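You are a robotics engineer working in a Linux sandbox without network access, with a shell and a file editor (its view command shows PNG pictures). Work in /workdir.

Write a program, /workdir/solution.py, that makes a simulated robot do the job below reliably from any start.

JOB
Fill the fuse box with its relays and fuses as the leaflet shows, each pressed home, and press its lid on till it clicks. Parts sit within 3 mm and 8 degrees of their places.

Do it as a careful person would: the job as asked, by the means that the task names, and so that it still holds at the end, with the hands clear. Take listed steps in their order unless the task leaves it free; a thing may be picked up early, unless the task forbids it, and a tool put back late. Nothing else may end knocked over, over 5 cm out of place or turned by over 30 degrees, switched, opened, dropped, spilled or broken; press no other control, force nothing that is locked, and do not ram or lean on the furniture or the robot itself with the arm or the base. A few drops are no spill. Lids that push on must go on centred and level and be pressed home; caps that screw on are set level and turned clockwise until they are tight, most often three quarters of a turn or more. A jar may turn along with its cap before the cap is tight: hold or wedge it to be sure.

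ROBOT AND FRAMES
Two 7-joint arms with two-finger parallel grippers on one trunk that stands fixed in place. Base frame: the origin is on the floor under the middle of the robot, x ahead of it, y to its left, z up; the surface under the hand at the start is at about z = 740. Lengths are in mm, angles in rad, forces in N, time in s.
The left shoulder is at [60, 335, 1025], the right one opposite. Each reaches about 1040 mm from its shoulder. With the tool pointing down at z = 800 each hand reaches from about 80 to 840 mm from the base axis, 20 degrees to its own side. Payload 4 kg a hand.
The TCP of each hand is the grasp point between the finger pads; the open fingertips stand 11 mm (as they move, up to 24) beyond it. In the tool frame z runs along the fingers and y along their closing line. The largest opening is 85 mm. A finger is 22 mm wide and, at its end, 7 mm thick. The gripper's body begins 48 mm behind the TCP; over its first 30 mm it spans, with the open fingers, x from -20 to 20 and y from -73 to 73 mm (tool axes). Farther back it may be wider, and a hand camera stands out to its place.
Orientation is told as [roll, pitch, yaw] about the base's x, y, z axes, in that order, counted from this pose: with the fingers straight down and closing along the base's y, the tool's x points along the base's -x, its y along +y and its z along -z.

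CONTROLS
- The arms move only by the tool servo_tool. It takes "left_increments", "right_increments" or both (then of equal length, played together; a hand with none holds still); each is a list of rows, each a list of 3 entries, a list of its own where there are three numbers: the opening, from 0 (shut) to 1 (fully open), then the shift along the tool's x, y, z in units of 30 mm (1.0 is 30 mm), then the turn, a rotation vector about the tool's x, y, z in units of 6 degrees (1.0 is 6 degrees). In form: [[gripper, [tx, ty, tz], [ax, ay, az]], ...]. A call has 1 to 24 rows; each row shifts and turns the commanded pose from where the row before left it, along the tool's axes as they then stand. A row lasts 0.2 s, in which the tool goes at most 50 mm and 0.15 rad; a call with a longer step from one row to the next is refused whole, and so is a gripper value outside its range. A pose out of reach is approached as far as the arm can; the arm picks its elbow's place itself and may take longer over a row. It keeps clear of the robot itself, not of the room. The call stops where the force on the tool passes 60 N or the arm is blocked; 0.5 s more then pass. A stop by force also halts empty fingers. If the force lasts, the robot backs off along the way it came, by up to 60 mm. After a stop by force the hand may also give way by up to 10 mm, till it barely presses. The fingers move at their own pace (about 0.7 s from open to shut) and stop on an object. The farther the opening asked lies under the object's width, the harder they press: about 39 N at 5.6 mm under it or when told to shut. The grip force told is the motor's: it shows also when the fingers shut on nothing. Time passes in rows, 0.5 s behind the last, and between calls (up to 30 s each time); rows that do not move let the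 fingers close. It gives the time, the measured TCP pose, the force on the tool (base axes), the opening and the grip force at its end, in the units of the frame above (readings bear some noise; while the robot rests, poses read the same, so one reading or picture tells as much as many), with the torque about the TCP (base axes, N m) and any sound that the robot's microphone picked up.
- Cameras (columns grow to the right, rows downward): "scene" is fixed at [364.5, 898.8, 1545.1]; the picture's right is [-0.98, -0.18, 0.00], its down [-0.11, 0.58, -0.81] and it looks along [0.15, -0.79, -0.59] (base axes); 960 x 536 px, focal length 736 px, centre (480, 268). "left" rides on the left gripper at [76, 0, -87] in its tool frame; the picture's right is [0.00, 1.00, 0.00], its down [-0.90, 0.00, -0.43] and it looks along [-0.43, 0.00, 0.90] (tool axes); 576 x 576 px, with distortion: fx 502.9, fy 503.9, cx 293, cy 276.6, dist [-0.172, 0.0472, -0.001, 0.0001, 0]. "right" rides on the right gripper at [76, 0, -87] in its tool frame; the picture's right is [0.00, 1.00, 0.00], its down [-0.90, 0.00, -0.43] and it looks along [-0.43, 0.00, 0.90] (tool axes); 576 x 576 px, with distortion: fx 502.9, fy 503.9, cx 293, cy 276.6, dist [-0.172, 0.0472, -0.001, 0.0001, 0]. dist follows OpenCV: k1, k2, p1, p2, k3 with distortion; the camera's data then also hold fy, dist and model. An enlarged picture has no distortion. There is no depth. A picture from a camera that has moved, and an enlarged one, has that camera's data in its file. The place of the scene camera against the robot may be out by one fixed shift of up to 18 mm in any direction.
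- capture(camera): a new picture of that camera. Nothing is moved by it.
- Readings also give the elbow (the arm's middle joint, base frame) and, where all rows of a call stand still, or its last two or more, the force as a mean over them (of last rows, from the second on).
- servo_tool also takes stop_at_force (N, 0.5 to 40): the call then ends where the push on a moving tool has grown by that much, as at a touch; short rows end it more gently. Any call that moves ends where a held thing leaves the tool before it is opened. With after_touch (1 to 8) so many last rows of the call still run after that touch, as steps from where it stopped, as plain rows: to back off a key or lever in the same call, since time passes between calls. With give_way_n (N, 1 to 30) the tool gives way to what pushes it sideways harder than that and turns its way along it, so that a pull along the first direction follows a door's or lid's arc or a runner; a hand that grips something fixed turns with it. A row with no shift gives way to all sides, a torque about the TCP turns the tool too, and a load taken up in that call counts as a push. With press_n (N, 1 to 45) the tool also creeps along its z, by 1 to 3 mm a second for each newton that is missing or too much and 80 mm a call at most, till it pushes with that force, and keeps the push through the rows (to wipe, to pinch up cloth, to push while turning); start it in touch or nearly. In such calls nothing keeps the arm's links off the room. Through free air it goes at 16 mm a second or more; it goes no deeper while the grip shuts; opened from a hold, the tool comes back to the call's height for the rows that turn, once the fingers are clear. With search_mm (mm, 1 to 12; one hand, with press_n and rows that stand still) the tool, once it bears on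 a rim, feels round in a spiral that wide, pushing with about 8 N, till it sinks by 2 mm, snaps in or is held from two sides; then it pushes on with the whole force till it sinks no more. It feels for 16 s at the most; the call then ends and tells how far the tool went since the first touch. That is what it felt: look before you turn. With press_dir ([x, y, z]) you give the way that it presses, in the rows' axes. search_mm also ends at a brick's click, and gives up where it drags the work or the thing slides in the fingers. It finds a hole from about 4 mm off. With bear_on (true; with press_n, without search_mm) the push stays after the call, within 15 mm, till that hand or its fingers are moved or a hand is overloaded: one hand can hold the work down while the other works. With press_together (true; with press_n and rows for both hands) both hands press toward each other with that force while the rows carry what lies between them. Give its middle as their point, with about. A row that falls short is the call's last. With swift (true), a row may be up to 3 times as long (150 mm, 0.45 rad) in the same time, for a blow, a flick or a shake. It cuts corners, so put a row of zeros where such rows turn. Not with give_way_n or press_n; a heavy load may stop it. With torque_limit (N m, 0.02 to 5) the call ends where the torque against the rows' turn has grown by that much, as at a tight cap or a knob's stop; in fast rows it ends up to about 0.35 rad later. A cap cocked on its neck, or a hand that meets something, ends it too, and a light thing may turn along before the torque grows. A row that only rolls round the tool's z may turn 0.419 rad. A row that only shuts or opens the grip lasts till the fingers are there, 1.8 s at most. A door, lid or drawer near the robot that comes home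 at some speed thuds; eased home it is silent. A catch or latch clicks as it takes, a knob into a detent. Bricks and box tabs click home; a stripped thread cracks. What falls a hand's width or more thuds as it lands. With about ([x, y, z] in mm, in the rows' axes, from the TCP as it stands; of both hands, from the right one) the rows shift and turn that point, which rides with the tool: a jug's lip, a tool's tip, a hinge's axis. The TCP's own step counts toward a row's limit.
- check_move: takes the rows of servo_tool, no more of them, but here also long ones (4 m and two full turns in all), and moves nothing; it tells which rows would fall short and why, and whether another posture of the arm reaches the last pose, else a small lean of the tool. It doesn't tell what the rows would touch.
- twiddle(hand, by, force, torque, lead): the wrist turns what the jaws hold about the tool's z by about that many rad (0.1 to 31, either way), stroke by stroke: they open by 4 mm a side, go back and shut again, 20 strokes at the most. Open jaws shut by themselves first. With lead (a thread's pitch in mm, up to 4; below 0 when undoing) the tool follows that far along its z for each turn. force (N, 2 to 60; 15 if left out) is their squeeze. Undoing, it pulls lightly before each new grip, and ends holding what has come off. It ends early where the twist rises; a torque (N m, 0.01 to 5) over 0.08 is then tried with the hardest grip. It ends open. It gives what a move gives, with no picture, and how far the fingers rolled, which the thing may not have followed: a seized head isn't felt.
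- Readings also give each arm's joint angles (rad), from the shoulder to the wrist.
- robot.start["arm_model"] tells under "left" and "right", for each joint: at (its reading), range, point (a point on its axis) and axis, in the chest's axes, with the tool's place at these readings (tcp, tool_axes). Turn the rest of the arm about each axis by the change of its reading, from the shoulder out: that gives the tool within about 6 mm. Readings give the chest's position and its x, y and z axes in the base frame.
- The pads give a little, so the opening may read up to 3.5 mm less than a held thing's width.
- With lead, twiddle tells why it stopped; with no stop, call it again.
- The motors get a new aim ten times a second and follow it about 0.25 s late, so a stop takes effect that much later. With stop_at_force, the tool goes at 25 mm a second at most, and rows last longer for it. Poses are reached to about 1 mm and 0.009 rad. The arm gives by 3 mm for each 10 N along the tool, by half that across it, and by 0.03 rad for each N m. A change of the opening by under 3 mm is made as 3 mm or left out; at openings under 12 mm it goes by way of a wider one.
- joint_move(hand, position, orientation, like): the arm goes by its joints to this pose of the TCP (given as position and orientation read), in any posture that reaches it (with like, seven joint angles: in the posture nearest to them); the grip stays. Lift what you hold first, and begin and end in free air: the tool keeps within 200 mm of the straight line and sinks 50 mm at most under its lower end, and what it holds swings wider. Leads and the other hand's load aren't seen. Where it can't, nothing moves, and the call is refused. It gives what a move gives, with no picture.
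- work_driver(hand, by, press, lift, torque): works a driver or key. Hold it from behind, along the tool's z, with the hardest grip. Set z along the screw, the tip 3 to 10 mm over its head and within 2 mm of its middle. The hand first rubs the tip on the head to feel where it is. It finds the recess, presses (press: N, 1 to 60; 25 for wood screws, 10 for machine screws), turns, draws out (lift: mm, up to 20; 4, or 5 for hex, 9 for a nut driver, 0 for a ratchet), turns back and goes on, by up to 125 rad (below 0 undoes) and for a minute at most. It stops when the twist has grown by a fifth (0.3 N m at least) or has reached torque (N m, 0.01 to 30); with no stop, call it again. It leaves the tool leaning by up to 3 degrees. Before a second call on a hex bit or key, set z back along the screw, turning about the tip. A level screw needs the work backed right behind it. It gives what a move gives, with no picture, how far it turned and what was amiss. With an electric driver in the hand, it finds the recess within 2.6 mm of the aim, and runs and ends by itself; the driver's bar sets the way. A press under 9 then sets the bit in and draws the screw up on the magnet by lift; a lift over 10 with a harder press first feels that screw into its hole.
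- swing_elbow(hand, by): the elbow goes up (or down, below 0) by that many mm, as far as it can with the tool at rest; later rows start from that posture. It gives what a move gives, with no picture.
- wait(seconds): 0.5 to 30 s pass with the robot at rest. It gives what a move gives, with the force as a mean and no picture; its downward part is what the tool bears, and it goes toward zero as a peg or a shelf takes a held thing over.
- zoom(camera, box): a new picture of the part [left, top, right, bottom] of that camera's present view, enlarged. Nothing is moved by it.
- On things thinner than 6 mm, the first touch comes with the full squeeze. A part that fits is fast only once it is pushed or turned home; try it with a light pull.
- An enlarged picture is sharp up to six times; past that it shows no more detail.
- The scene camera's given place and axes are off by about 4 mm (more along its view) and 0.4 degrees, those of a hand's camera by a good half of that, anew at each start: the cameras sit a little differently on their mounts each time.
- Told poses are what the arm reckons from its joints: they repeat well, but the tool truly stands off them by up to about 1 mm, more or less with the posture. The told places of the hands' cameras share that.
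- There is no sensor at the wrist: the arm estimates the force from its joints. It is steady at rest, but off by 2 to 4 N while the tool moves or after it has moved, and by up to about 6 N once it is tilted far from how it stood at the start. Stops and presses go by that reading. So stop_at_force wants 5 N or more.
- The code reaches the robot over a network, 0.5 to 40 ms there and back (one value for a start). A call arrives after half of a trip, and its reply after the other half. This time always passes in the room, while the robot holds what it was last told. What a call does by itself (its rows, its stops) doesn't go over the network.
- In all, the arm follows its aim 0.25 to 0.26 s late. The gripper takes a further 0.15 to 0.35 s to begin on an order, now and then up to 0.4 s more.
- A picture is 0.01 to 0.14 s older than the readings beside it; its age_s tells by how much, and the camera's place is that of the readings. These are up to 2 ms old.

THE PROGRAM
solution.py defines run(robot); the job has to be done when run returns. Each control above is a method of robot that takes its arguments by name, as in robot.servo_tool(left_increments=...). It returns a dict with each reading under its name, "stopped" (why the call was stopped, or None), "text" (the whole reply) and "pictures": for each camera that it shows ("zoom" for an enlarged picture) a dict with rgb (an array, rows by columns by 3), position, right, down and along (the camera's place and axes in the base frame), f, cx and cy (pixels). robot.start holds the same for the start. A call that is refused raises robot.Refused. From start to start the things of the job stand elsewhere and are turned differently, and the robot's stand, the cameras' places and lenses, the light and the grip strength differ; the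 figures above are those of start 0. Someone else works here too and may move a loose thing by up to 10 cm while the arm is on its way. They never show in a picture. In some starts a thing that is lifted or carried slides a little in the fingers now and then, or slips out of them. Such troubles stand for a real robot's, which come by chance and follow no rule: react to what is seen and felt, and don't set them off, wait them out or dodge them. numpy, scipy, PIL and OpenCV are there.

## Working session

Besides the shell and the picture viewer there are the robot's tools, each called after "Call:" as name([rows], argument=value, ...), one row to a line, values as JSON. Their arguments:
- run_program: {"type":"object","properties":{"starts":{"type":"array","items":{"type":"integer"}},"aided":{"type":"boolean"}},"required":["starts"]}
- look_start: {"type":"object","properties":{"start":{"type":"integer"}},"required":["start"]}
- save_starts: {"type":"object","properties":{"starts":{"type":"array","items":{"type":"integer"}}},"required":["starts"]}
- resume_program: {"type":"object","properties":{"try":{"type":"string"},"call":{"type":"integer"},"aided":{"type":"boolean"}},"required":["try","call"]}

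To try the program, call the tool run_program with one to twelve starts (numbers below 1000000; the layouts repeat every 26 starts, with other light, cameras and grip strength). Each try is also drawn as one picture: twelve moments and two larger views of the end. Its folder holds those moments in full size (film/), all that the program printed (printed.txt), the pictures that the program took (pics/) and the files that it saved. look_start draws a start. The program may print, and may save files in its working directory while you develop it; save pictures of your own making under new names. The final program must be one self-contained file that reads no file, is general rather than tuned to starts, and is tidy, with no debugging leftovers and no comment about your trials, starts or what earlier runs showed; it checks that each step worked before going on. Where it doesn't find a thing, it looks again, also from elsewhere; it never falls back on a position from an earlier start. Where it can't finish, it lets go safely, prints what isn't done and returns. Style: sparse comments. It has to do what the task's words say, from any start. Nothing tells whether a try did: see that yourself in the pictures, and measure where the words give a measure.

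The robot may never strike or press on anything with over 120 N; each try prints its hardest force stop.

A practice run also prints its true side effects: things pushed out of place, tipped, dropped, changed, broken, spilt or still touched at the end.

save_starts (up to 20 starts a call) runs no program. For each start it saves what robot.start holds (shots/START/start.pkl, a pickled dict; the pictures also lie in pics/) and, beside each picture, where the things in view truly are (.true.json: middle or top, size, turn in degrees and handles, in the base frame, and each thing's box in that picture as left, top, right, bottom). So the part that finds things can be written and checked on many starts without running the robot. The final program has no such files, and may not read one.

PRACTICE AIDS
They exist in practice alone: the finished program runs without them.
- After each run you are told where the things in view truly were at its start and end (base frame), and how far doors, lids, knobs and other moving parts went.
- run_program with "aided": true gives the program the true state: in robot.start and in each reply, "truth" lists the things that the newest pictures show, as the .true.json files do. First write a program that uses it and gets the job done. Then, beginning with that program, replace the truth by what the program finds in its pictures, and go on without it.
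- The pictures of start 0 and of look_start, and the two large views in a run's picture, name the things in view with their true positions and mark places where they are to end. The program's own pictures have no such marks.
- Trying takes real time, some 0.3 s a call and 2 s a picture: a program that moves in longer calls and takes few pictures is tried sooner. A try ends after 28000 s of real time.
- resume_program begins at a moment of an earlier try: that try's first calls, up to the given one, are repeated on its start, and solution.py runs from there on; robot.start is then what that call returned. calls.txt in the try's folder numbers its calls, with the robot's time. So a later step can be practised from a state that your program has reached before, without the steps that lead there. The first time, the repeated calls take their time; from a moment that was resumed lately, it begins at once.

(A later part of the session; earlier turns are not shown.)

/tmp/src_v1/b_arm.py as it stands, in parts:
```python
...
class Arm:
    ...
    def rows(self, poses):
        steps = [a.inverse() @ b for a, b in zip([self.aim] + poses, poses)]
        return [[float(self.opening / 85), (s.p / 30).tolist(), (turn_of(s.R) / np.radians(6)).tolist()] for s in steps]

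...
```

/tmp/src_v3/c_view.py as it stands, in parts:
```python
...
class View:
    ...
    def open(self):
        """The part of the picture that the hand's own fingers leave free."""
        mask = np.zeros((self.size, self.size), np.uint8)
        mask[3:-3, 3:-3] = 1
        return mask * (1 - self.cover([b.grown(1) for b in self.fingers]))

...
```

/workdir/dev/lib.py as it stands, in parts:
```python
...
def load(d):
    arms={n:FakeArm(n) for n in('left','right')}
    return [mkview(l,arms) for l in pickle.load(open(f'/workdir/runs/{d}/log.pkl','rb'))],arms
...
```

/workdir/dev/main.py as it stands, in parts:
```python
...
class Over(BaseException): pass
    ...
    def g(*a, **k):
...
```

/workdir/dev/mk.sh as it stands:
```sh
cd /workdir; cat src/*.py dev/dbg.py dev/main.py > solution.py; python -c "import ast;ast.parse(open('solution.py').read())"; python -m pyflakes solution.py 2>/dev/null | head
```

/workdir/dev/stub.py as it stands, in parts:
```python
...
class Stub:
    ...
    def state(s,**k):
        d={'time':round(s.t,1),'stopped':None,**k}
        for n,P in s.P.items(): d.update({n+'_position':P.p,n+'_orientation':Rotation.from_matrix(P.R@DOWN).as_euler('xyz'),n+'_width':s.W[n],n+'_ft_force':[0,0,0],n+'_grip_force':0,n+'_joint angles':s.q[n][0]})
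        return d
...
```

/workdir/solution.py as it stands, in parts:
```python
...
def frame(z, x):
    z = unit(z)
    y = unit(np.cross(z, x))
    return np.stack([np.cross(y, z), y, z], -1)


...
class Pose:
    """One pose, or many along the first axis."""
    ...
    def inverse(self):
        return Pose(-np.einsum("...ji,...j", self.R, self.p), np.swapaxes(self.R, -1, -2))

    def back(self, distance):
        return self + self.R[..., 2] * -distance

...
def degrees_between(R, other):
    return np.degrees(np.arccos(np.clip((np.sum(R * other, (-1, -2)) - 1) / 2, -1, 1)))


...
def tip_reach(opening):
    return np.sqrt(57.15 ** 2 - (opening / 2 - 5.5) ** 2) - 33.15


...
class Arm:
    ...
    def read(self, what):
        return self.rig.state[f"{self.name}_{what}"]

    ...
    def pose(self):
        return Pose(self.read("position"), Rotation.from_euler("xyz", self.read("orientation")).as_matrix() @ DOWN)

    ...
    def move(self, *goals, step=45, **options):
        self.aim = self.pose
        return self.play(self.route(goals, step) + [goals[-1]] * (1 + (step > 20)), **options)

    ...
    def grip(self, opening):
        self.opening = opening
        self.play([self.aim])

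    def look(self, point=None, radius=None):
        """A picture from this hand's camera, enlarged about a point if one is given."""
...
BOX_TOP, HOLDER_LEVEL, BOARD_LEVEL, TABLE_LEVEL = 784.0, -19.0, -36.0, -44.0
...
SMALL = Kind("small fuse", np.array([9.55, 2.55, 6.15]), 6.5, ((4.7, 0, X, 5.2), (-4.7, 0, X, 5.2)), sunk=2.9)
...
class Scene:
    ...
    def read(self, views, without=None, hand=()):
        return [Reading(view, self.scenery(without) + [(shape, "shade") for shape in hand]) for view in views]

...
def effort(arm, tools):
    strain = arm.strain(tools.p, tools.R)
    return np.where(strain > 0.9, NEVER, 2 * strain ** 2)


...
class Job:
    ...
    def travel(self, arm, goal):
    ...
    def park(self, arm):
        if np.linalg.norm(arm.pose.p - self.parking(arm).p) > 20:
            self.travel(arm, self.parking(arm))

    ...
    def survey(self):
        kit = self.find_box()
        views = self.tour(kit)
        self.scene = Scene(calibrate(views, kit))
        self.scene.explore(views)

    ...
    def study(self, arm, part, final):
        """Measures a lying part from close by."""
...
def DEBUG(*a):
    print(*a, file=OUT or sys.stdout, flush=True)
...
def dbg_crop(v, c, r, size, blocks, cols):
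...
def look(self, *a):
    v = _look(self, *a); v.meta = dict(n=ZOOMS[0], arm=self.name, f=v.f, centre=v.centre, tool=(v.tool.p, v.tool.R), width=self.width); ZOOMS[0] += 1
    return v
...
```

```bash
cd /workdir; cat runs/023_start*/debug.txt | grep -o "width [0-9.]* of [0-9.]*" | sort -k4,4n -k2,2n | uniq -c | awk '{print $5, $3, $1}' | awk '{a[$1]=a[$1]" "$2"x"$3} END{for(k in a) print k":"a[k]}' | sort -n; cat runs/023_start*/debug.txt | grep -o "grip [0-9.]*" | sort | uniq -c | sort -k3n | head -50 | tr '\n' ' '; cat dev/g1.py; python dev/g1.py 023 | cut -c1-200 | head -60
```

```text
5.1: 0.0x5 5.1x15 5.2x27 5.3x44 5.6x1
6.0: 0.0x4
8.0: 5.2x1 5.8x1
9.0: 8.7x7 8.8x13 8.9x3 9.0x4 9.2x6 9.3x3 9.4x1
15.0: 15.1x3 15.2x19 15.4x2 15.5x2 15.6x1
18.0: 17.9x2 18.0x6 18.1x1 18.2x2
19.1: 0.0x7 18.0x1 19.1x43 19.2x43 19.4x10 19.6x1
20.0: 0.0x3 9.6x1 18.5x1 18.6x1 18.7x2 18.9x3 19.1x1 19.4x2
22.0: 0.0x2 19.1x1 19.2x1
23.0: 22.6x2 22.7x3 22.8x9 22.9x13 23.0x1 23.2x1
24.0: 0.0x3 21.6x1 22.0x1 22.9x1
26.0: 21.6x1 22.0x1 24.1x1
28.0: 27.9x35 28.0x22 28.1x25 28.2x8 28.3x1 28.4x5
29.0: 0.0x3 29.0x3 29.1x7 29.2x14 29.3x9 29.4x1 29.5x1 29.6x1 29.7x1
36.0: 34.4x2
38.0: 0.0x1 34.4x1 35.6x1 36.0x1 36.3x1 36.4x1 36.8x1 37.0x1
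42.0: 41.1x1
44.0: 42.5x1
      1 grip 19.4       1 grip 19.5       1 grip 19.6       2 grip 19.7       2 grip 19.8       4 grip 21.4       3 grip 21.6       2 grip 21.7       1 grip 21.8       4 grip 21.9       2 grip 22.0       1 grip 22.2       1 grip 23.1       1 grip 23.3       1 grip 23.4       2 grip 23.6       2 grip 23.8       1 grip 24.0       1 grip 24.1       2 grip 24.2       1 grip 25.2       4 grip 25.4       2 grip 25.5       3 grip 25.6       1 grip 25.7       2 grip 25.8       2 grip 26.3       1 grip 26.4       1 grip 26.7       1 grip 26.8       1 grip 27.2       1 grip 27.3       2 grip 27.4       4 grip 27.6       2 grip 27.7       7 grip 27.8       6 grip 27.9       1 grip 28.0       3 grip 28.1       1 grip 28.2       3 grip 28.3       1 grip 28.4       1 grip 28.5       3 grip 28.6       1 grip 28.7       1 grip 28.8       4 grip 29.0       1 grip 29.1       2 grip 29.3       1 grip 29.4 exec(open('/workdir/dev/lib.py').read())
import re
tot={}
for d in sorted(sum([glob.glob(f'runs/{a}_start*') for a in sys.argv[1:]],[])):
    L=open(d+'/debug.txt').read().split('\n'); S=pickle.load(open(d+'/snaps.pkl','rb')); sn=None
    for i,l in enumerate(L):
        if re.match(r'\s+#\d+ (re)?study',l): sn=S[int(l.split()[0][1:])]
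        if l.startswith('  pick '):
            nxt=[x for x in L[i+1:i+6] if 'change posture' not in x and 'now' not in x]
            tr=[x for x in nxt[:3] if 'TROUBLE' in x]; rough='rough' in l; bite=float(l.split('bite')[1].split()[0])
            key=(rough,min(int(bite),6)); t=tot.setdefault(key,[0,0]); t[0]+=1; t[1]+=bool(tr)
            if tr:
                P=Pose(*sn['kit']).inverse()@Pose(*sn['pose']); g=re.search(r'width (\S+)',nxt[0])
                print(d[5:],sn['part'],P.p.round(),'z',P.R[2].round(2),' '.join(l.split()[1:]),'|',g and g.group(1),nxt[0].split()[-1],' '.join(tr[0].split()[1:])[-45:])
for k in sorted(tot): print(k,tot[k])
023_start0 10 [-116.   80.  -39.] z [ 0.02 -0.91 -0.41] right 9.2 rough w 24.0 bite 2.6 spare 5.5 tilt 12.0 | 0.0 False s did not close on the blue small fuse 1194.4
023_start1 3 [129. 365. -27.] z [-0.3  -0.95  0.01] left 7.3 rough w 38.0 bite 6.0 spare 5.5 tilt 12.0 | 0.0 False rs did not close on the grey cube relay 292.6
023_start1 11 [-121.   82.  -41.] z [-0.02  1.    0.07] left 4.0 w 19.1 bite 3.4 spare 5.5 tilt 4.0 | 19.1 False ll fuse has slipped out of the fingers 1052.7
023_start1 14 [-18. 370. -41.] z [ 0. -1.  0.] left 6.7 w 19.1 bite 2.7 spare 2.0 tilt 0.0 | None True did not close on the purple small fuse 1604.7
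023_start1 14 [-231.  130.  -41.] z [ 0.02 -1.    0.07] left 3.8 w 19.1 bite 3.4 spare 5.5 tilt 4.0 | 0.0 False did not close on the purple small fuse 1673.5
023_start13 15 [-89. 258. -33.] z [-0.02  0.99 -0.14] left 4.8 w 19.1 bite 2.8 spare 3.5 tilt 7.0 | 19.1 False ll fuse has slipped out of the fingers 1073.6
023_start13 11 [-133.  132.  -42.] z [ 0.04  1.   -0.01] left 6.2 w 19.1 bite 2.0 spare 3.5 tilt 2.0 | 19.1 False ll fuse has slipped out of the fingers 1440.0
023_start15 12 [-119.   71.  -41.] z [0.02 1.   0.07] left 4.4 w 19.1 bite 2.6 spare 5.5 tilt 4.0 | 0.0 False  did not close on the white small fuse 1084.6
023_start15 12 [-116.   81.  -38.] z [0.14 0.98 0.14] left 4.7 w 19.1 bite 3.0 spare 5.5 tilt 11.0 | 0.0 False  did not close on the white small fuse 1106.7
023_start15 13 [-118.  135.  -41.] z [-0.03  1.    0.06] left 4.2 w 19.1 bite 3.4 spare 5.5 tilt 4.0 | 19.2 False ll fuse has slipped out of the fingers 1221.5
023_start15 14 [-173.  130.  -39.] z [0.37 0.93 0.03] left 7.3 rough w 22.0 bite 5.9 spare 5.5 tilt 0.0 | 0.0 False did not close on the purple small fuse 1612.1
023_start19 10 [  5. 248. -24.] z [0.   0.11 0.99] left 10.2 rough w 20.0 bite 1.8 spare 5.5 tilt 0.0 | 0.0 False s did not close on the blue small fuse 1276.3
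023_start19 10 [  4. 247. -24.] z [-0.01 -0.03  1.  ] left 8.9 rough w 6.0 bite 2.9 spare 5.5 tilt 0.0 | 0.0 False s did not close on the blue small fuse 1308.1
023_start19 10 [  4. 247. -23.] z [ 0.01 -0.07  1.  ] left 8.4 w 19.1 bite 1.6 spare 5.5 tilt 4.0 | 0.0 False s did not close on the blue small fuse 1339.7
023_start19 10 [  4. 248. -23.] z [-0.  0.  1.] left 5.8 w 5.1 bite 2.1 spare 5.5 tilt 0.0 | 0.0 False s did not close on the blue small fuse 1369.2
023_start19 10 [  4. 248. -23.] z [-0.01 -0.01  1.  ] left 6.4 w 5.1 bite 2.1 spare 5.5 tilt 0.0 | 0.0 False s did not close on the blue small fuse 1389.0
023_start19 10 [  6. 248. -24.] z [0. 0. 1.] right 10.3 rough w 6.0 bite 1.9 spare 5.5 tilt 0.0 | 0.0 False s did not close on the blue small fuse 1415.5
023_start19 10 [  8. 248. -24.] z [-0.   -0.27  0.96] left 10.1 rough w 20.0 bite 1.9 spare 5.5 tilt 0.0 | 0.0 False s did not close on the blue small fuse 1454.8
023_start19 15 [-177.  180.  -38.] z [0.38 0.92 0.08] left 7.3 rough w 20.0 bite 6.0 spare 5.5 tilt 0.0 | 9.6 False ll fuse has slipped out of the fingers 1650.1
023_start21 7 [  5. 374. -37.] z [ 0.99  0.16 -0.03] left 1.8 w 29.0 bite 5.3 spare 5.5 tilt 9.0 | 0.0 False ers did not close on the red large fuse 829.9
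023_start21 7 [  7. 377. -38.] z [-0.99 -0.1   0.07] left 3.3 w 29.0 bite 3.8 spare 3.5 tilt 7.0 | 0.0 False ers did not close on the red large fuse 849.0
023_start21 7 [  9. 371. -39.] z [1.   0.06 0.04] left 7.6 rough w 24.0 bite 3.9 spare 5.5 tilt 0.0 | 0.0 False ers did not close on the red large fuse 878.5
023_start21 7 [  5. 370. -40.] z [-1.   -0.03  0.01] left 7.7 rough w 22.0 bite 3.5 spare 5.5 tilt 0.0 | 0.0 False ers did not close on the red large fuse 899.5
023_start22 7 [-69. 123. -31.] z [1.   0.02 0.01] right 8.1 rough w 24.0 bite 3.3 spare 5.5 tilt 0.0 | 0.0 False ers did not close on the red large fuse 834.9
023_start4 9 [  4. 247. -23.] z [-0.    0.02  1.  ] left 5.7 w 5.1 bite 2.1 spare 5.5 tilt 1.0 | 0.0 False ers did not close on the red small fuse 990.5
023_start4 9 [  4. 248. -24.] z [-0.02 -0.06  1.  ] left 9.0 rough w 6.0 bite 2.6 spare 5.5 tilt 0.0 | 0.0 False rs did not close on the red small fuse 1012.5
023_start4 9 [  9. 247. -24.] z [-0.01 -0.05  1.  ] right 9.0 rough w 6.0 bite 2.7 spare 5.5 tilt 0.0 | 0.0 False rs did not close on the red small fuse 1062.1
023_start4 9 [  8. 247. -24.] z [ 0.   -0.13  0.99] right 8.8 rough w 20.0 bite 3.1 spare 5.5 tilt 0.0 | 0.0 False rs did not close on the red small fuse 1091.2
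023_start7 15 [-45. 370. -41.] z [ 0.03 -1.    0.01] left 6.7 w 19.1 bite 3.1 spare 2.0 tilt 2.0 | None True s did not close on the blue small fuse 1579.8
023_start7 15 [-45. 370. -41.] z [-0.01  1.   -0.01] left 6.7 w 19.1 bite 3.1 spare 2.0 tilt 1.0 | None True s did not close on the blue small fuse 1604.0
023_start8 6 [-122.  128.  -38.] z [ 1.    0.03 -0.09] left 3.8 w 29.0 bite 2.6 spare 5.5 tilt 6.0 | 29.2 False rge fuse has slipped out of the fingers 678.2
023_start8 10 [  5. 327. -23.] z [-0.28 -0.36  0.89] left 7.9 rough w 8.0 bite 3.5 spare 5.5 tilt 0.0 | 5.2 False ll fuse has slipped out of the fingers 1223.2
023_start8 10 [-228.  129.  -39.] z [ 0.07 -1.    0.07] left 3.5 w 19.1 bite 3.4 spare 5.5 tilt 6.0 | 0.0 False s did not close on the blue small fuse 1291.2
023_start8 12 [-227.  126.  -38.] z [0.22 0.96 0.16] left 6.6 w 19.1 bite 2.6 spare 5.5 tilt 14.0 | 0.0 False  did not close on the white small fuse 1542.4
023_start9 8 [-200.  154.  -40.] z [-1.   -0.02  0.  ] left 1.5 w 29.0 bite 6.8 spare 5.5 tilt 1.0 | 0.0 False s did not close on the green large fuse 743.5
023_start9 11 [-132.  327.  -41.] z [ 0.04  1.   -0.02] left 6.7 w 19.1 bite 2.6 spare 2.0 tilt 3.0 | 0.0 False did not close on the yellow small fuse 1544.5
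(False, 1) [1, 1]
(False, 2) [21, 10]
(False, 3) [90, 8]
(False, 4) [21, 0]
(False, 5) [10, 1]
(False, 6) [100, 1]
(True, 1) [3, 3]
(True, 2) [8, 4]
(True, 3) [8, 5]
(True, 4) [10, 0]
(True, 5) [11, 1]
(True, 6) [5, 2]
```

```bash
cd /workdir; cat > dev/t_sunk.py <<'E'
def work(self):
    self.survey(); sc=self.scene
    part=min((p for p in sc.parts if p.kind is SMALL and p.pose),key=lambda p:abs((sc.kit.inverse()@p.pose).p[0]-6)+abs((sc.kit.inverse()@p.pose).p[2]+23))
    arm=self.rig.left; self.park(self.rig.right); rows=[]
    def snap(tag):
        c=arm.pose(Z*21); v=arm.look(c,20); im=dbg_crop(v,c,19,320,[],[]); cv2.putText(im,tag+f" w{arm.width} g{arm.read('grip_force')}",(2,14),0,.5,(255,0,0),1); rows[-1].append(im)
        DEBUG('   ',tag,'w',arm.width,'g',arm.read('grip_force'),'at',arm.pose.p-final.p,'F',arm.read('ft_force'),self.rig.state['stopped'])
    for axis,deeper,under in ((0,1.5,1.2),(0,1.5,2.5),(0,0.5,1.2),(1,1.5,1.2)):
        for again in range(2):
            cl=part.pose.R[:,axis]*[1,1,0]; Rs=[frame(-Z,np.cross(s*cl,-Z)) for s in(1,-1)]
            R=min(Rs,key=lambda R:effort(arm,Pose(part.pose.p,R).back(30))+degrees_between(R,arm.pose.R)/400); w=2*SMALL.half[axis]
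            final=Pose(np.r_[part.pose(Z*5)[:2],sc.kit.p[2]+HOLDER_LEVEL+0.3],R).back(tip_reach(w))
            if not again: self.study(arm,part,final)
        DEBUG('TEST',axis,deeper,under,'top',round(max(part.pose(SMALL.hull)[:,2])-sc.kit.p[2]-HOLDER_LEVEL,1),(sc.kit.inverse()@part.pose).p,(sc.kit.inverse()@part.pose).R[:,2]); rows.append([])
        arm.opening=w+8; self.travel(arm,final+32*Z); arm.grip(arm.opening); arm.move(final+8*Z,step=6)
        arm.move(final+-deeper*Z,step=2); snap('down')
        arm.grip(w+2.2); snap('near')
        arm.grip(w-under); snap('shut')
        arm.move(final+3*Z,step=1); snap('up3')
        arm.move(final+10*Z,step=2); snap('up10')
        arm.move(final+1*Z,step=2)
        arm.grip(w+8); arm.move(final+35*Z)
        cv2.imwrite('sunk.jpg',np.vstack([np.hstack(r) for r in rows])[...,::-1])
Job.work=work
E
bash dev/mk.sh; cat dev/t_sunk.py >> solution.py
```

```text
(no output)
```

Call:
run_program(starts=[4])

```text
start 4: the program ran to its end; ended at 201 s after 130 calls; force stops 0; side effects: none; picture: runs/026_start4/film.png
truly, at the start (base frame, mm): black cube relay middle [737.0, -45.0, 754.0], turned 143.0 degrees; green cube relay middle [708.0, 46.0, 762.0], turned -9.0 degrees; black cube relay middle [744.0, -128.0, 758.0], turned 95.0 degrees; grey cube relay middle [667.0, 188.0, 756.0], turned 101.0 degrees; blue slim relay middle [704.0, -22.0, 756.0], turned 29.0 degrees; brown slim relay middle [645.0, -63.0, 756.0], turned -173.0 degrees; large orange fuse middle [502.0, 145.0, 752.0], turned -154.0 degrees; large red fuse middle [500.0, -13.0, 752.0], turned 15.0 degrees; large green fuse middle [446.0, -122.0, 744.0], turned 128.0 degrees; small red fuse middle [603.0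, 57.0, 757.0], turned -3.0 degrees; small blue fuse middle [454.0, 127.0, 743.0], turned -80.0 degrees; small yellow fuse middle [511.0, -56.0, 751.0], turned -142.0 degrees; small white fuse middle [497.0, 88.0, 751.0], turned 35.0 degrees; small red fuse middle [451.0, 31.0, 743.0], turned -9.0 degrees; small purple fuse middle [486.0, 19.0, 749.0], turned 174.0 degrees; small blue fuse middle [517.0, 183.0, 743.0], turned 48.0 degrees
truly, at the end (base frame, mm): black cube relay middle [737.0, -45.0, 754.0], turned 143.0 degrees; green cube relay middle [708.0, 46.0, 762.0], turned -9.0 degrees; black cube relay middle [744.0, -128.0, 758.0], turned 95.0 degrees; grey cube relay middle [667.0, 188.0, 756.0], turned 101.0 degrees; blue slim relay middle [704.0, -22.0, 756.0], turned 29.0 degrees; brown slim relay middle [645.0, -63.0, 756.0], turned -173.0 degrees; large orange fuse middle [502.0, 145.0, 752.0], turned -154.0 degrees; large red fuse middle [500.0, -13.0, 752.0], turned 15.0 degrees; large green fuse middle [446.0, -122.0, 744.0], turned 128.0 degrees; small red fuse middle [606.0, 55.0, 757.0], turned 0.0 degrees; small blue fuse middle [454.0, 127.0, 743.0], turned -80.0 degrees; small yellow fuse middle [511.0, -56.0, 751.0], turned -142.0 degrees; small white fuse middle [497.0, 88.0, 751.0], turned 35.0 degrees; small red fuse middle [451.0, 31.0, 743.0], turned -9.0 degrees; small purple fuse middle [486.0, 19.0, 749.0], turned 174.0 degrees; small blue fuse middle [517.0, 183.0, 743.0], turned 48.0 degrees
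Not done: black cube relay, dark green cube relay, black cube relay, grey cube relay, blue slim relay, brown slim relay, orange large fuse, red large fuse, green large fuse, red small fuse, blue small fuse, yellow small fuse, white small fuse, red small fuse, purple small fuse, blue small fuse, black lid
```

```bash
cd /workdir; grep -A7 TEST runs/026_start4/debug.txt | cut -c1-200
```

```text
TEST 0 1.5 1.2 top 1.7 [  3.67 246.95 -23.4 ] [-0. -0.  1.]
    down w 27.2 g 0.1 at [ 0.18 -0.67 -0.56] F [-0.9, 0.4, 3.7] None
    near w 21.5 g 0.8 at [ 0.28  0.23 -0.26] F [-0.9, 1.2, 3.9] None
    shut w 18.8 g 2.8 at [ 0.08 -0.27 -0.06] F [-0.8, 0.8, 3.7] None
    up3 w 17.5 g 0.2 at [ 0.08 -0.17  2.34] F [-1.3, 0.2, -0.2] None
    up10 w 17.5 g 0.0 at [-0.12  0.53  9.54] F [-0.5, -1.5, -0.9] None
      free 0.98 flat 0.98 [0. 0.] askew 0.0 dz 0.1
   #1 study shift [-0.05 -1.79  0.09] turn [-0.   0.   0.7] flip 180 match 0.98 lead 0.077
TEST 0 1.5 2.5 top 1.8 [  3.62 245.16 -23.31] [-0. -0.  1.]
    down w 26.8 g 0.1 at [ 0.33  0.22 -0.46] F [1.2, -1.2, 2.8] None
    near w 20.8 g 0.1 at [ 0.43  0.72 -0.16] F [0.8, 0.3, 3.7] None
    shut w 16.5 g 0.4 at [0.73 0.02 1.44] F [1.6, 0.0, 1.5] stopped in row 1 (left hand): the held thing left the tool; the commanded pose is now the measured one
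    up3 w 16.0 g 0.1 at [ 0.23 -0.28  2.74] F [1.7, 0.8, -0.3] None
    up10 w 16.0 g 0.0 at [-0.07 -0.08 10.34] F [-0.9, 1.7, -1.1] None
      free 0.92 flat 0.91 [0. 0.] askew 0.0 dz -0.2
   #2 study shift [ 0.56 -0.15 -0.29] turn [ 0.   -0.    2.67] flip 0 match 0.91 lead 0.100
TEST 0 0.5 1.2 top 1.5 [  4.18 245.   -23.6 ] [-0. -0.  1.]
    down w 27.2 g 0.0 at [ 0.27  0.17 -0.46] F [-0.8, -0.2, 2.6] None
    near w 21.2 g 0.2 at [ 0.27  0.17 -0.16] F [-0.5, -0.9, 2.5] None
    shut w 18.8 g 2.5 at [0.17 0.07 0.04] F [-0.9, -1.2, 2.4] None
    up3 w 18.8 g 2.9 at [-0.23 -0.53  2.64] F [-0.7, -0.9, 2.0] None
    up10 w 18.5 g 2.5 at [-0.03  0.47  9.94] F [1.3, 0.1, 0.7] None
      free 0.56 flat 0.97 [0.01 0.  ] askew 6.0 dz -0.9
   #3 study shift [ 5.12 -0.94  0.46] turn [-0.    0.    0.19] flip 0 match 0.97 lead 0.027
TEST 1 1.5 1.2 top 2.0 [  9.3  244.06 -23.14] [-0. -0.  1.]
    down w 13.2 g 0.3 at [ 0.35  0.22 -0.03] F [0.9, 0.9, 4.2] None
    near w 6.8 g 0.0 at [ 0.05  0.12 -0.03] F [0.0, 0.6, 3.1] None
    shut w 4.0 g 0.1 at [0.85 0.12 0.97] F [0.6, -1.3, 6.2] None
    up3 w 4.0 g 0.7 at [-0.75  0.62 -0.03] F [1.2, -1.4, 1.3] None
    up10 w 4.0 g 0.1 at [ 0.05  0.12 10.77] F [-0.5, -0.8, 0.1] None
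END 200.6 cpu 44.476356485 rss 393
```

View /workdir/runs/026_start4/sunk.jpg

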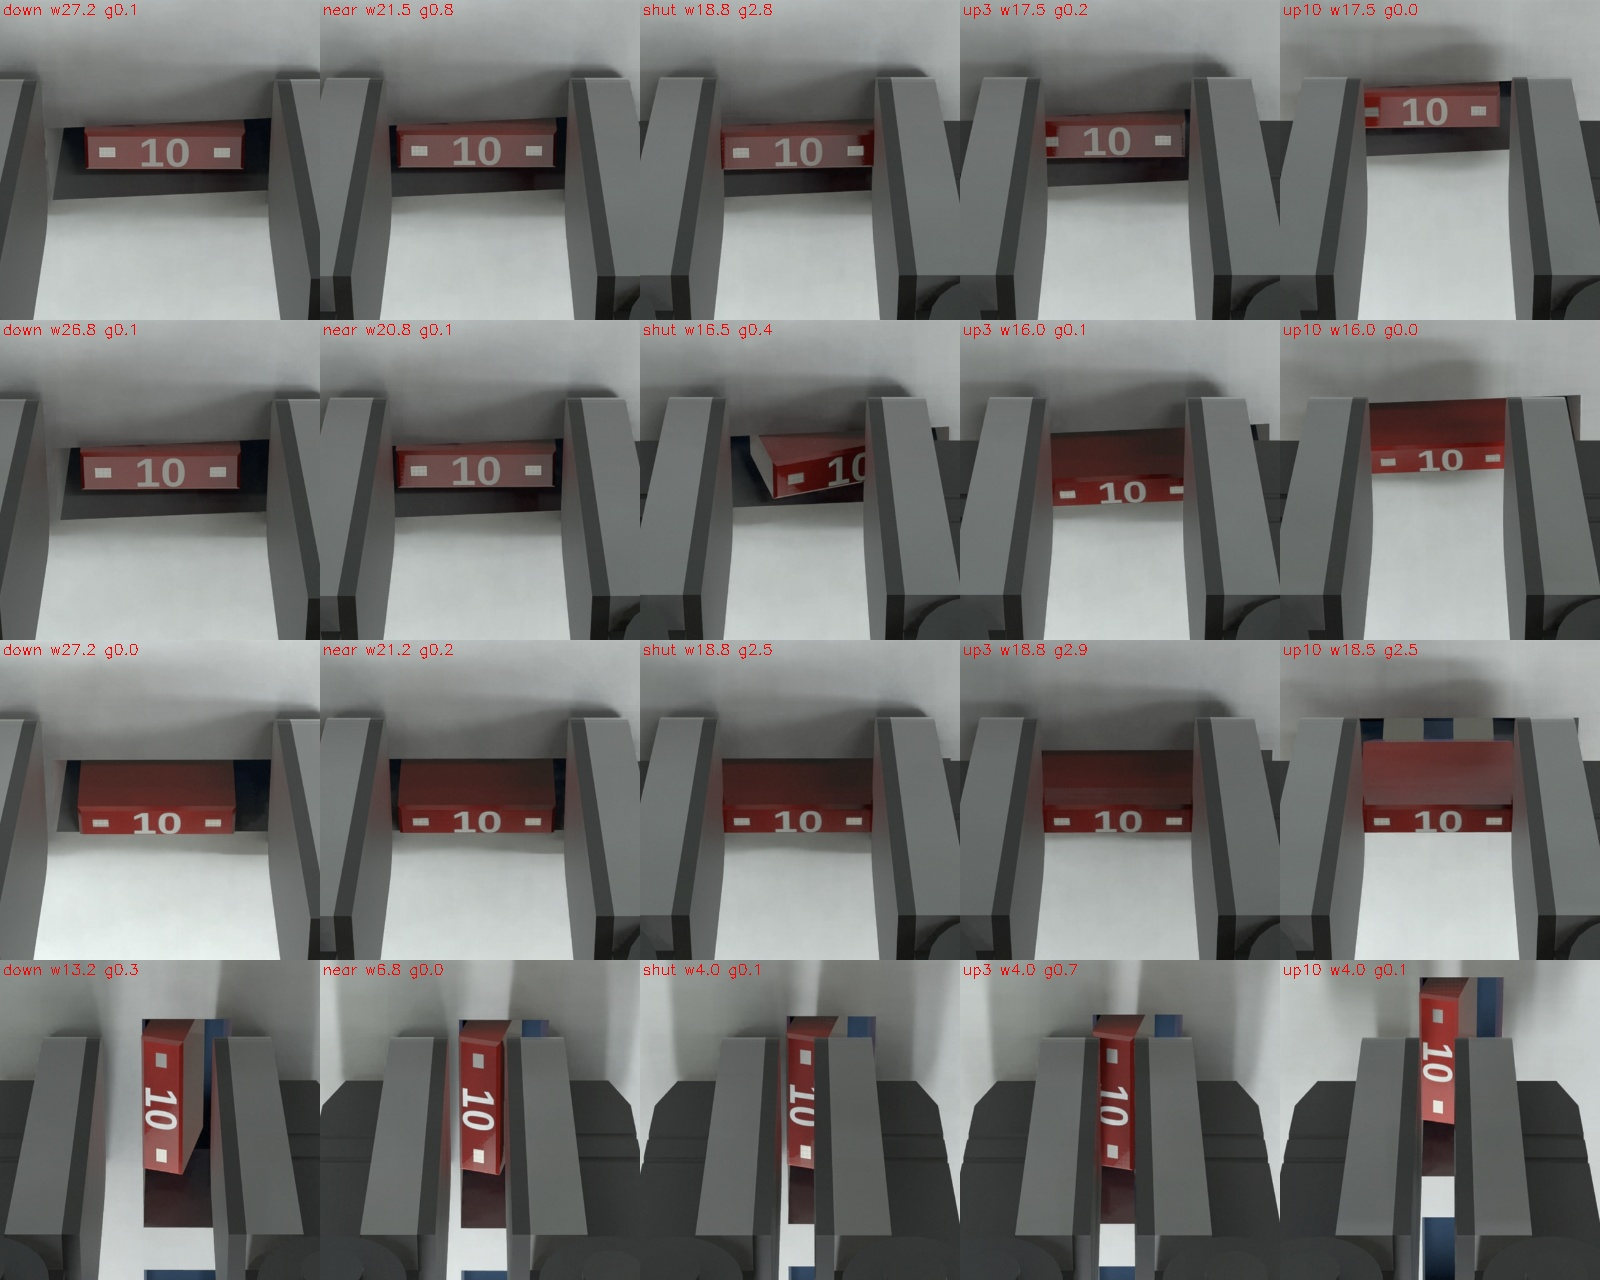

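```bash
cd /workdir; python - <<'E'
import pickle,glob,numpy as np
for d in sorted(glob.glob('runs/023_start*')):
    C=pickle.load(open(d+'/calls.pkl','rb')); out=[]
    for h in('left','right'):
        e=[];g=[];full=[];prev=85;dirn=0
        for c in C:
            r=c['k'].get(h+'_increments')
            if r and c['control']=='servo_tool':
                o=r[-1][0]*85; w=c['st'][h+'_width']; f=c['st'][h+'_grip_force']
                if o!=prev: dirn=np.sign(o-prev); prev=o
                if 14<o<45 and abs(w-o)<2 and dirn<0: e.append(w-o); g.append(f)
                if o==0 and w>15: full.append(f)
        out.append(f"{h[0]} off {np.mean(e):.2f}±{np.std(e):.2f} max {np.max(e):.1f} g {np.mean(g):.2f} max {np.max(g):.1f} full {np.median(full):.0f}")
    print(d[5:],*out,sep=' | ')
E
```

```text
023_start0 | l off 0.05±0.34 max 0.7 g 0.06 max 0.2 full 39 | r off -0.04±0.30 max 0.6 g 0.06 max 0.2 full 39
023_start1 | l off -0.02±0.37 max 0.7 g 0.06 max 0.3 full 22 | r off 0.06±0.22 max 0.4 g 0.04 max 0.2 full 22
023_start13 | l off 0.18±0.36 max 0.6 g 0.06 max 0.2 full 43 | r off 0.12±0.33 max 0.6 g 0.07 max 0.3 full 43
023_start15 | l off 0.03±0.39 max 0.7 g 0.06 max 0.8 full 31 | r off 0.02±0.27 max 0.6 g 0.07 max 0.2 full 31
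023_start19 | l off 0.16±0.26 max 0.7 g 0.07 max 0.4 full 44 | r off -0.04±0.33 max 0.7 g 0.06 max 0.2 full 44
023_start21 | l off 0.09±0.30 max 0.7 g 0.06 max 0.2 full 41 | r off 0.04±0.26 max 0.5 g 0.07 max 0.2 full 41
023_start22 | l off 0.15±0.35 max 0.7 g 0.05 max 0.2 full 36 | r off 0.12±0.34 max 0.7 g 0.06 max 0.6 full 36
023_start25 | l off 0.08±0.30 max 0.7 g 0.06 max 0.2 full 30 | r off 0.00±0.34 max 0.6 g 0.06 max 0.2 full 30
023_start4 | l off 0.13±0.34 max 0.5 g 0.07 max 0.8 full 29 | r off -0.02±0.26 max 0.5 g 0.06 max 0.2 full 29
023_start7 | l off 0.12±0.41 max 0.7 g 0.06 max 0.2 full 28 | r off 0.17±0.39 max 0.7 g 0.07 max 0.2 full 28
023_start8 | l off 0.05±0.33 max 0.8 g 0.07 max 0.2 full 24 | r off 0.18±0.27 max 0.6 g 0.06 max 0.2 full 24
023_start9 | l off 0.03±0.35 max 0.8 g 0.07 max 0.3 full 28 | r off 0.08±0.35 max 0.8 g 0.07 max 0.2 full 28
```

```bash
cd /workdir; python - <<'E'
import pickle,glob,numpy as np,collections
T=collections.defaultdict(list)
for d in sorted(glob.glob('runs/023_start*'))[:6]:
    C=pickle.load(open(d+'/calls.pkl','rb'))
    for h in('left','right'):
        prev=85;dirn=0;seq=[]
        for c in C:
            r=c['k'].get(h+'_increments')
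            if r and c['control']=='servo_tool':
                o=r[-1][0]*85; w=c['st'][h+'_width']
                if o!=prev: dirn=np.sign(o-prev); prev=o; seq.append([round(o,1),int(dirn),[]])
                if seq: seq[-1][2].append(round(w-o,1))
        for o,dr,l in seq:
            if 12<o<45 and dr<0 and len(l)>2: T[o].append(l[1:4])
for o in sorted(T): print(o,T[o][:12])
E
```

```text
12.5 [[-0.4, -0.4, -0.4], [0.0, 0.0, 0.0], [0.0, 0.0, 0.0], [-0.4, -0.4, -0.4], [-0.1, -0.1, -0.1], [0.3, 0.3, 0.3], [0.3, 0.3, 0.3], [0.3, 0.3, 0.3], [-0.5, -0.5, -0.5], [0.0, 0.0, 0.0], [-0.2, -0.2, -0.2], [0.3, 0.3, 0.3]]
14.1 [[0.3, 0.3, 0.3]]
16.1 [[-0.5, -0.5, -0.5], [0.2, 0.2, 0.2], [-0.4, -0.4, -0.4], [0.2, 0.2, 0.2], [0.2, 0.2, 0.2], [0.4, 0.4, 0.4], [0.0, 0.0, 0.0]]
17.0 [[0.3, 0.3, 0.3], [-0.4, -0.4, -0.4]]
17.1 [[0.0, 0.0, 0.0], [-0.4, -0.4, -0.4], [0.0, 0.0, 0.0], [-0.4, -0.4, -0.4], [-0.4, -0.4, -0.4], [-0.4, -0.4, -0.4], [-0.3, -0.3, 0.1], [0.4, 0.4, 0.4], [0.1, 0.1, 0.1], [0.4, 0.4, 0.4], [0.1, 0.1, 0.1], [0.5, 0.5, 0.5]]
19.0 [[0.5, 0.5, 0.5]]
20.0 [[0.5, 0.5, 0.5], [-0.5, -0.5, -0.5]]
21.0 [[-0.2, -0.2, -0.2], [-0.2, -0.2, -0.2], [-0.5, -0.5, -0.5], [-0.2, -0.2, -0.2], [0.1, 0.1, 0.1], [0.1, 0.1, 0.1], [-0.3, -0.3, -0.3], [0.1, 0.1, 0.1], [-0.2, -0.2, -0.2], [0.2, 0.2, 0.2], [-0.2, -0.2, -0.2], [0.1, 0.1, 0.1]]
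23.1 [[0.1, 0.1, 0.1], [0.7, 0.7, 0.0]]
26.0 [[0.1, 0.1, 0.1]]
26.1 [[-0.4, -0.4, -0.4], [0.0, 0.0, 0.0], [0.0, 0.0, 0.0], [0.4, 0.4, 0.4], [0.4, 0.4, 0.4], [-0.5, -0.5, -0.5], [0.3, 0.3, 0.3], [-0.1, -0.1, -0.1], [0.3, 0.3, 0.3]]
27.0 [[0.3, 0.3, 0.3], [-0.3, -0.3, -0.3], [-0.3, -0.3, -0.3], [-0.5, -0.5, -0.5], [0.3, 0.3, 0.3], [0.6, 0.6, 0.6], [-0.2, -0.2, -0.2], [-0.1, -0.1, -0.1], [0.2, 0.2, 0.2], [0.3, 0.3, 0.3], [0.3, 0.3, 0.3], [-0.2, -0.2, -0.2]]
29.0 [[0.1, 0.1, 0.1], [-0.3, -0.3, -0.3], [0.0, 0.0, 0.0], [-0.2, -0.2, -0.2], [0.4, 0.4, 0.4], [-0.2, -0.2, -0.2]]
30.0 [[-0.0, -0.0, -0.0], [0.1, 0.1, 0.1], [-0.3, -0.3, -0.3]]
30.1 [[0.0, 0.0, 0.0], [0.3, 0.3, 0.3], [0.3, 0.3, 0.3], [-0.7, -0.7, -0.7], [0.0, 0.0, 0.0], [0.0, 0.0, 0.0], [0.3, 0.3, 0.3], [0.6, 0.6, 0.6], [-0.4, -0.4, -0.4], [-0.4, -0.4, -0.4], [-0.1, -0.1, -0.1], [0.3, 0.3, 0.3]]
31.0 [[-0.3, -0.3, -0.3], [-0.3, -0.3, -0.3], [0.2, 0.2, 0.2], [0.7, 0.7, 0.7], [-0.3, -0.3, -0.3], [0.4, 0.4, 0.4], [-0.3, -0.3, -0.3], [-0.2, -0.2, -0.2]]
32.0 [[-0.3, -0.3, -0.3]]
33.0 [[0.6, 0.6, 0.6], [-0.2, -0.2, -0.2], [-0.2, -0.2, -0.2]]
34.0 [[0.4, 0.4, 0.4], [0.4, 0.4, 0.4], [0.3, 0.3, 0.3], [-0.1, -0.1, -0.1], [-0.1, -0.1, -0.1], [0.4, 0.4, 0.4], [0.4, 0.4, 0.4], [-0.1, -0.1, -0.1], [0.3, 0.3, 0.3], [0.3, 0.3, 0.3]]
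35.0 [[0.6, 0.6, 0.6], [-0.3, -0.3, -0.3], [-0.2, -0.2, -0.2], [-0.1, -0.1, -0.1], [0.2, 0.2, 0.2], [0.2, 0.2, 0.2], [0.2, 0.2, 0.2]]
36.0 [[0.0, 0.0, 0.0], [0.4, 0.4, 0.4], [0.3, 0.3, 0.3]]
37.0 [[0.0, 0.0, 0.0], [-0.2, -0.2, -0.5], [-0.3, -0.3, -0.3]]
39.0 [[0.7, 0.7, 0.7], [0.1, 0.1, 0.1], [0.1, 0.1, 0.1], [0.1, 0.1, 0.1], [-0.1, -0.1, -0.1], [0.3, 0.3, 0.3], [0.6, 0.6, 0.6], [-0.1, -0.1, -0.1], [0.4, 0.4, 0.4], [0.4, 0.4, 0.4], [-0.4, -0.4, -0.4], [0.4, 0.4, 0.4]]
40.0 [[0.0, 0.0, 0.0], [0.3, 0.3, 0.3], [-0.3, -0.3, -0.3], [0.0, 0.0, 0.0], [-0.1, -0.1, -0.1], [-0.1, -0.1, -0.1], [0.3, 0.3, 0.3], [-0.1, -0.1, -0.1], [0.3, 0.3, 0.3], [-0.1, -0.1, -0.1], [-0.1, -0.1, -0.1], [0.6, 0.6, 0.6]]
41.0 [[0.2, 0.2, 0.2]]
```

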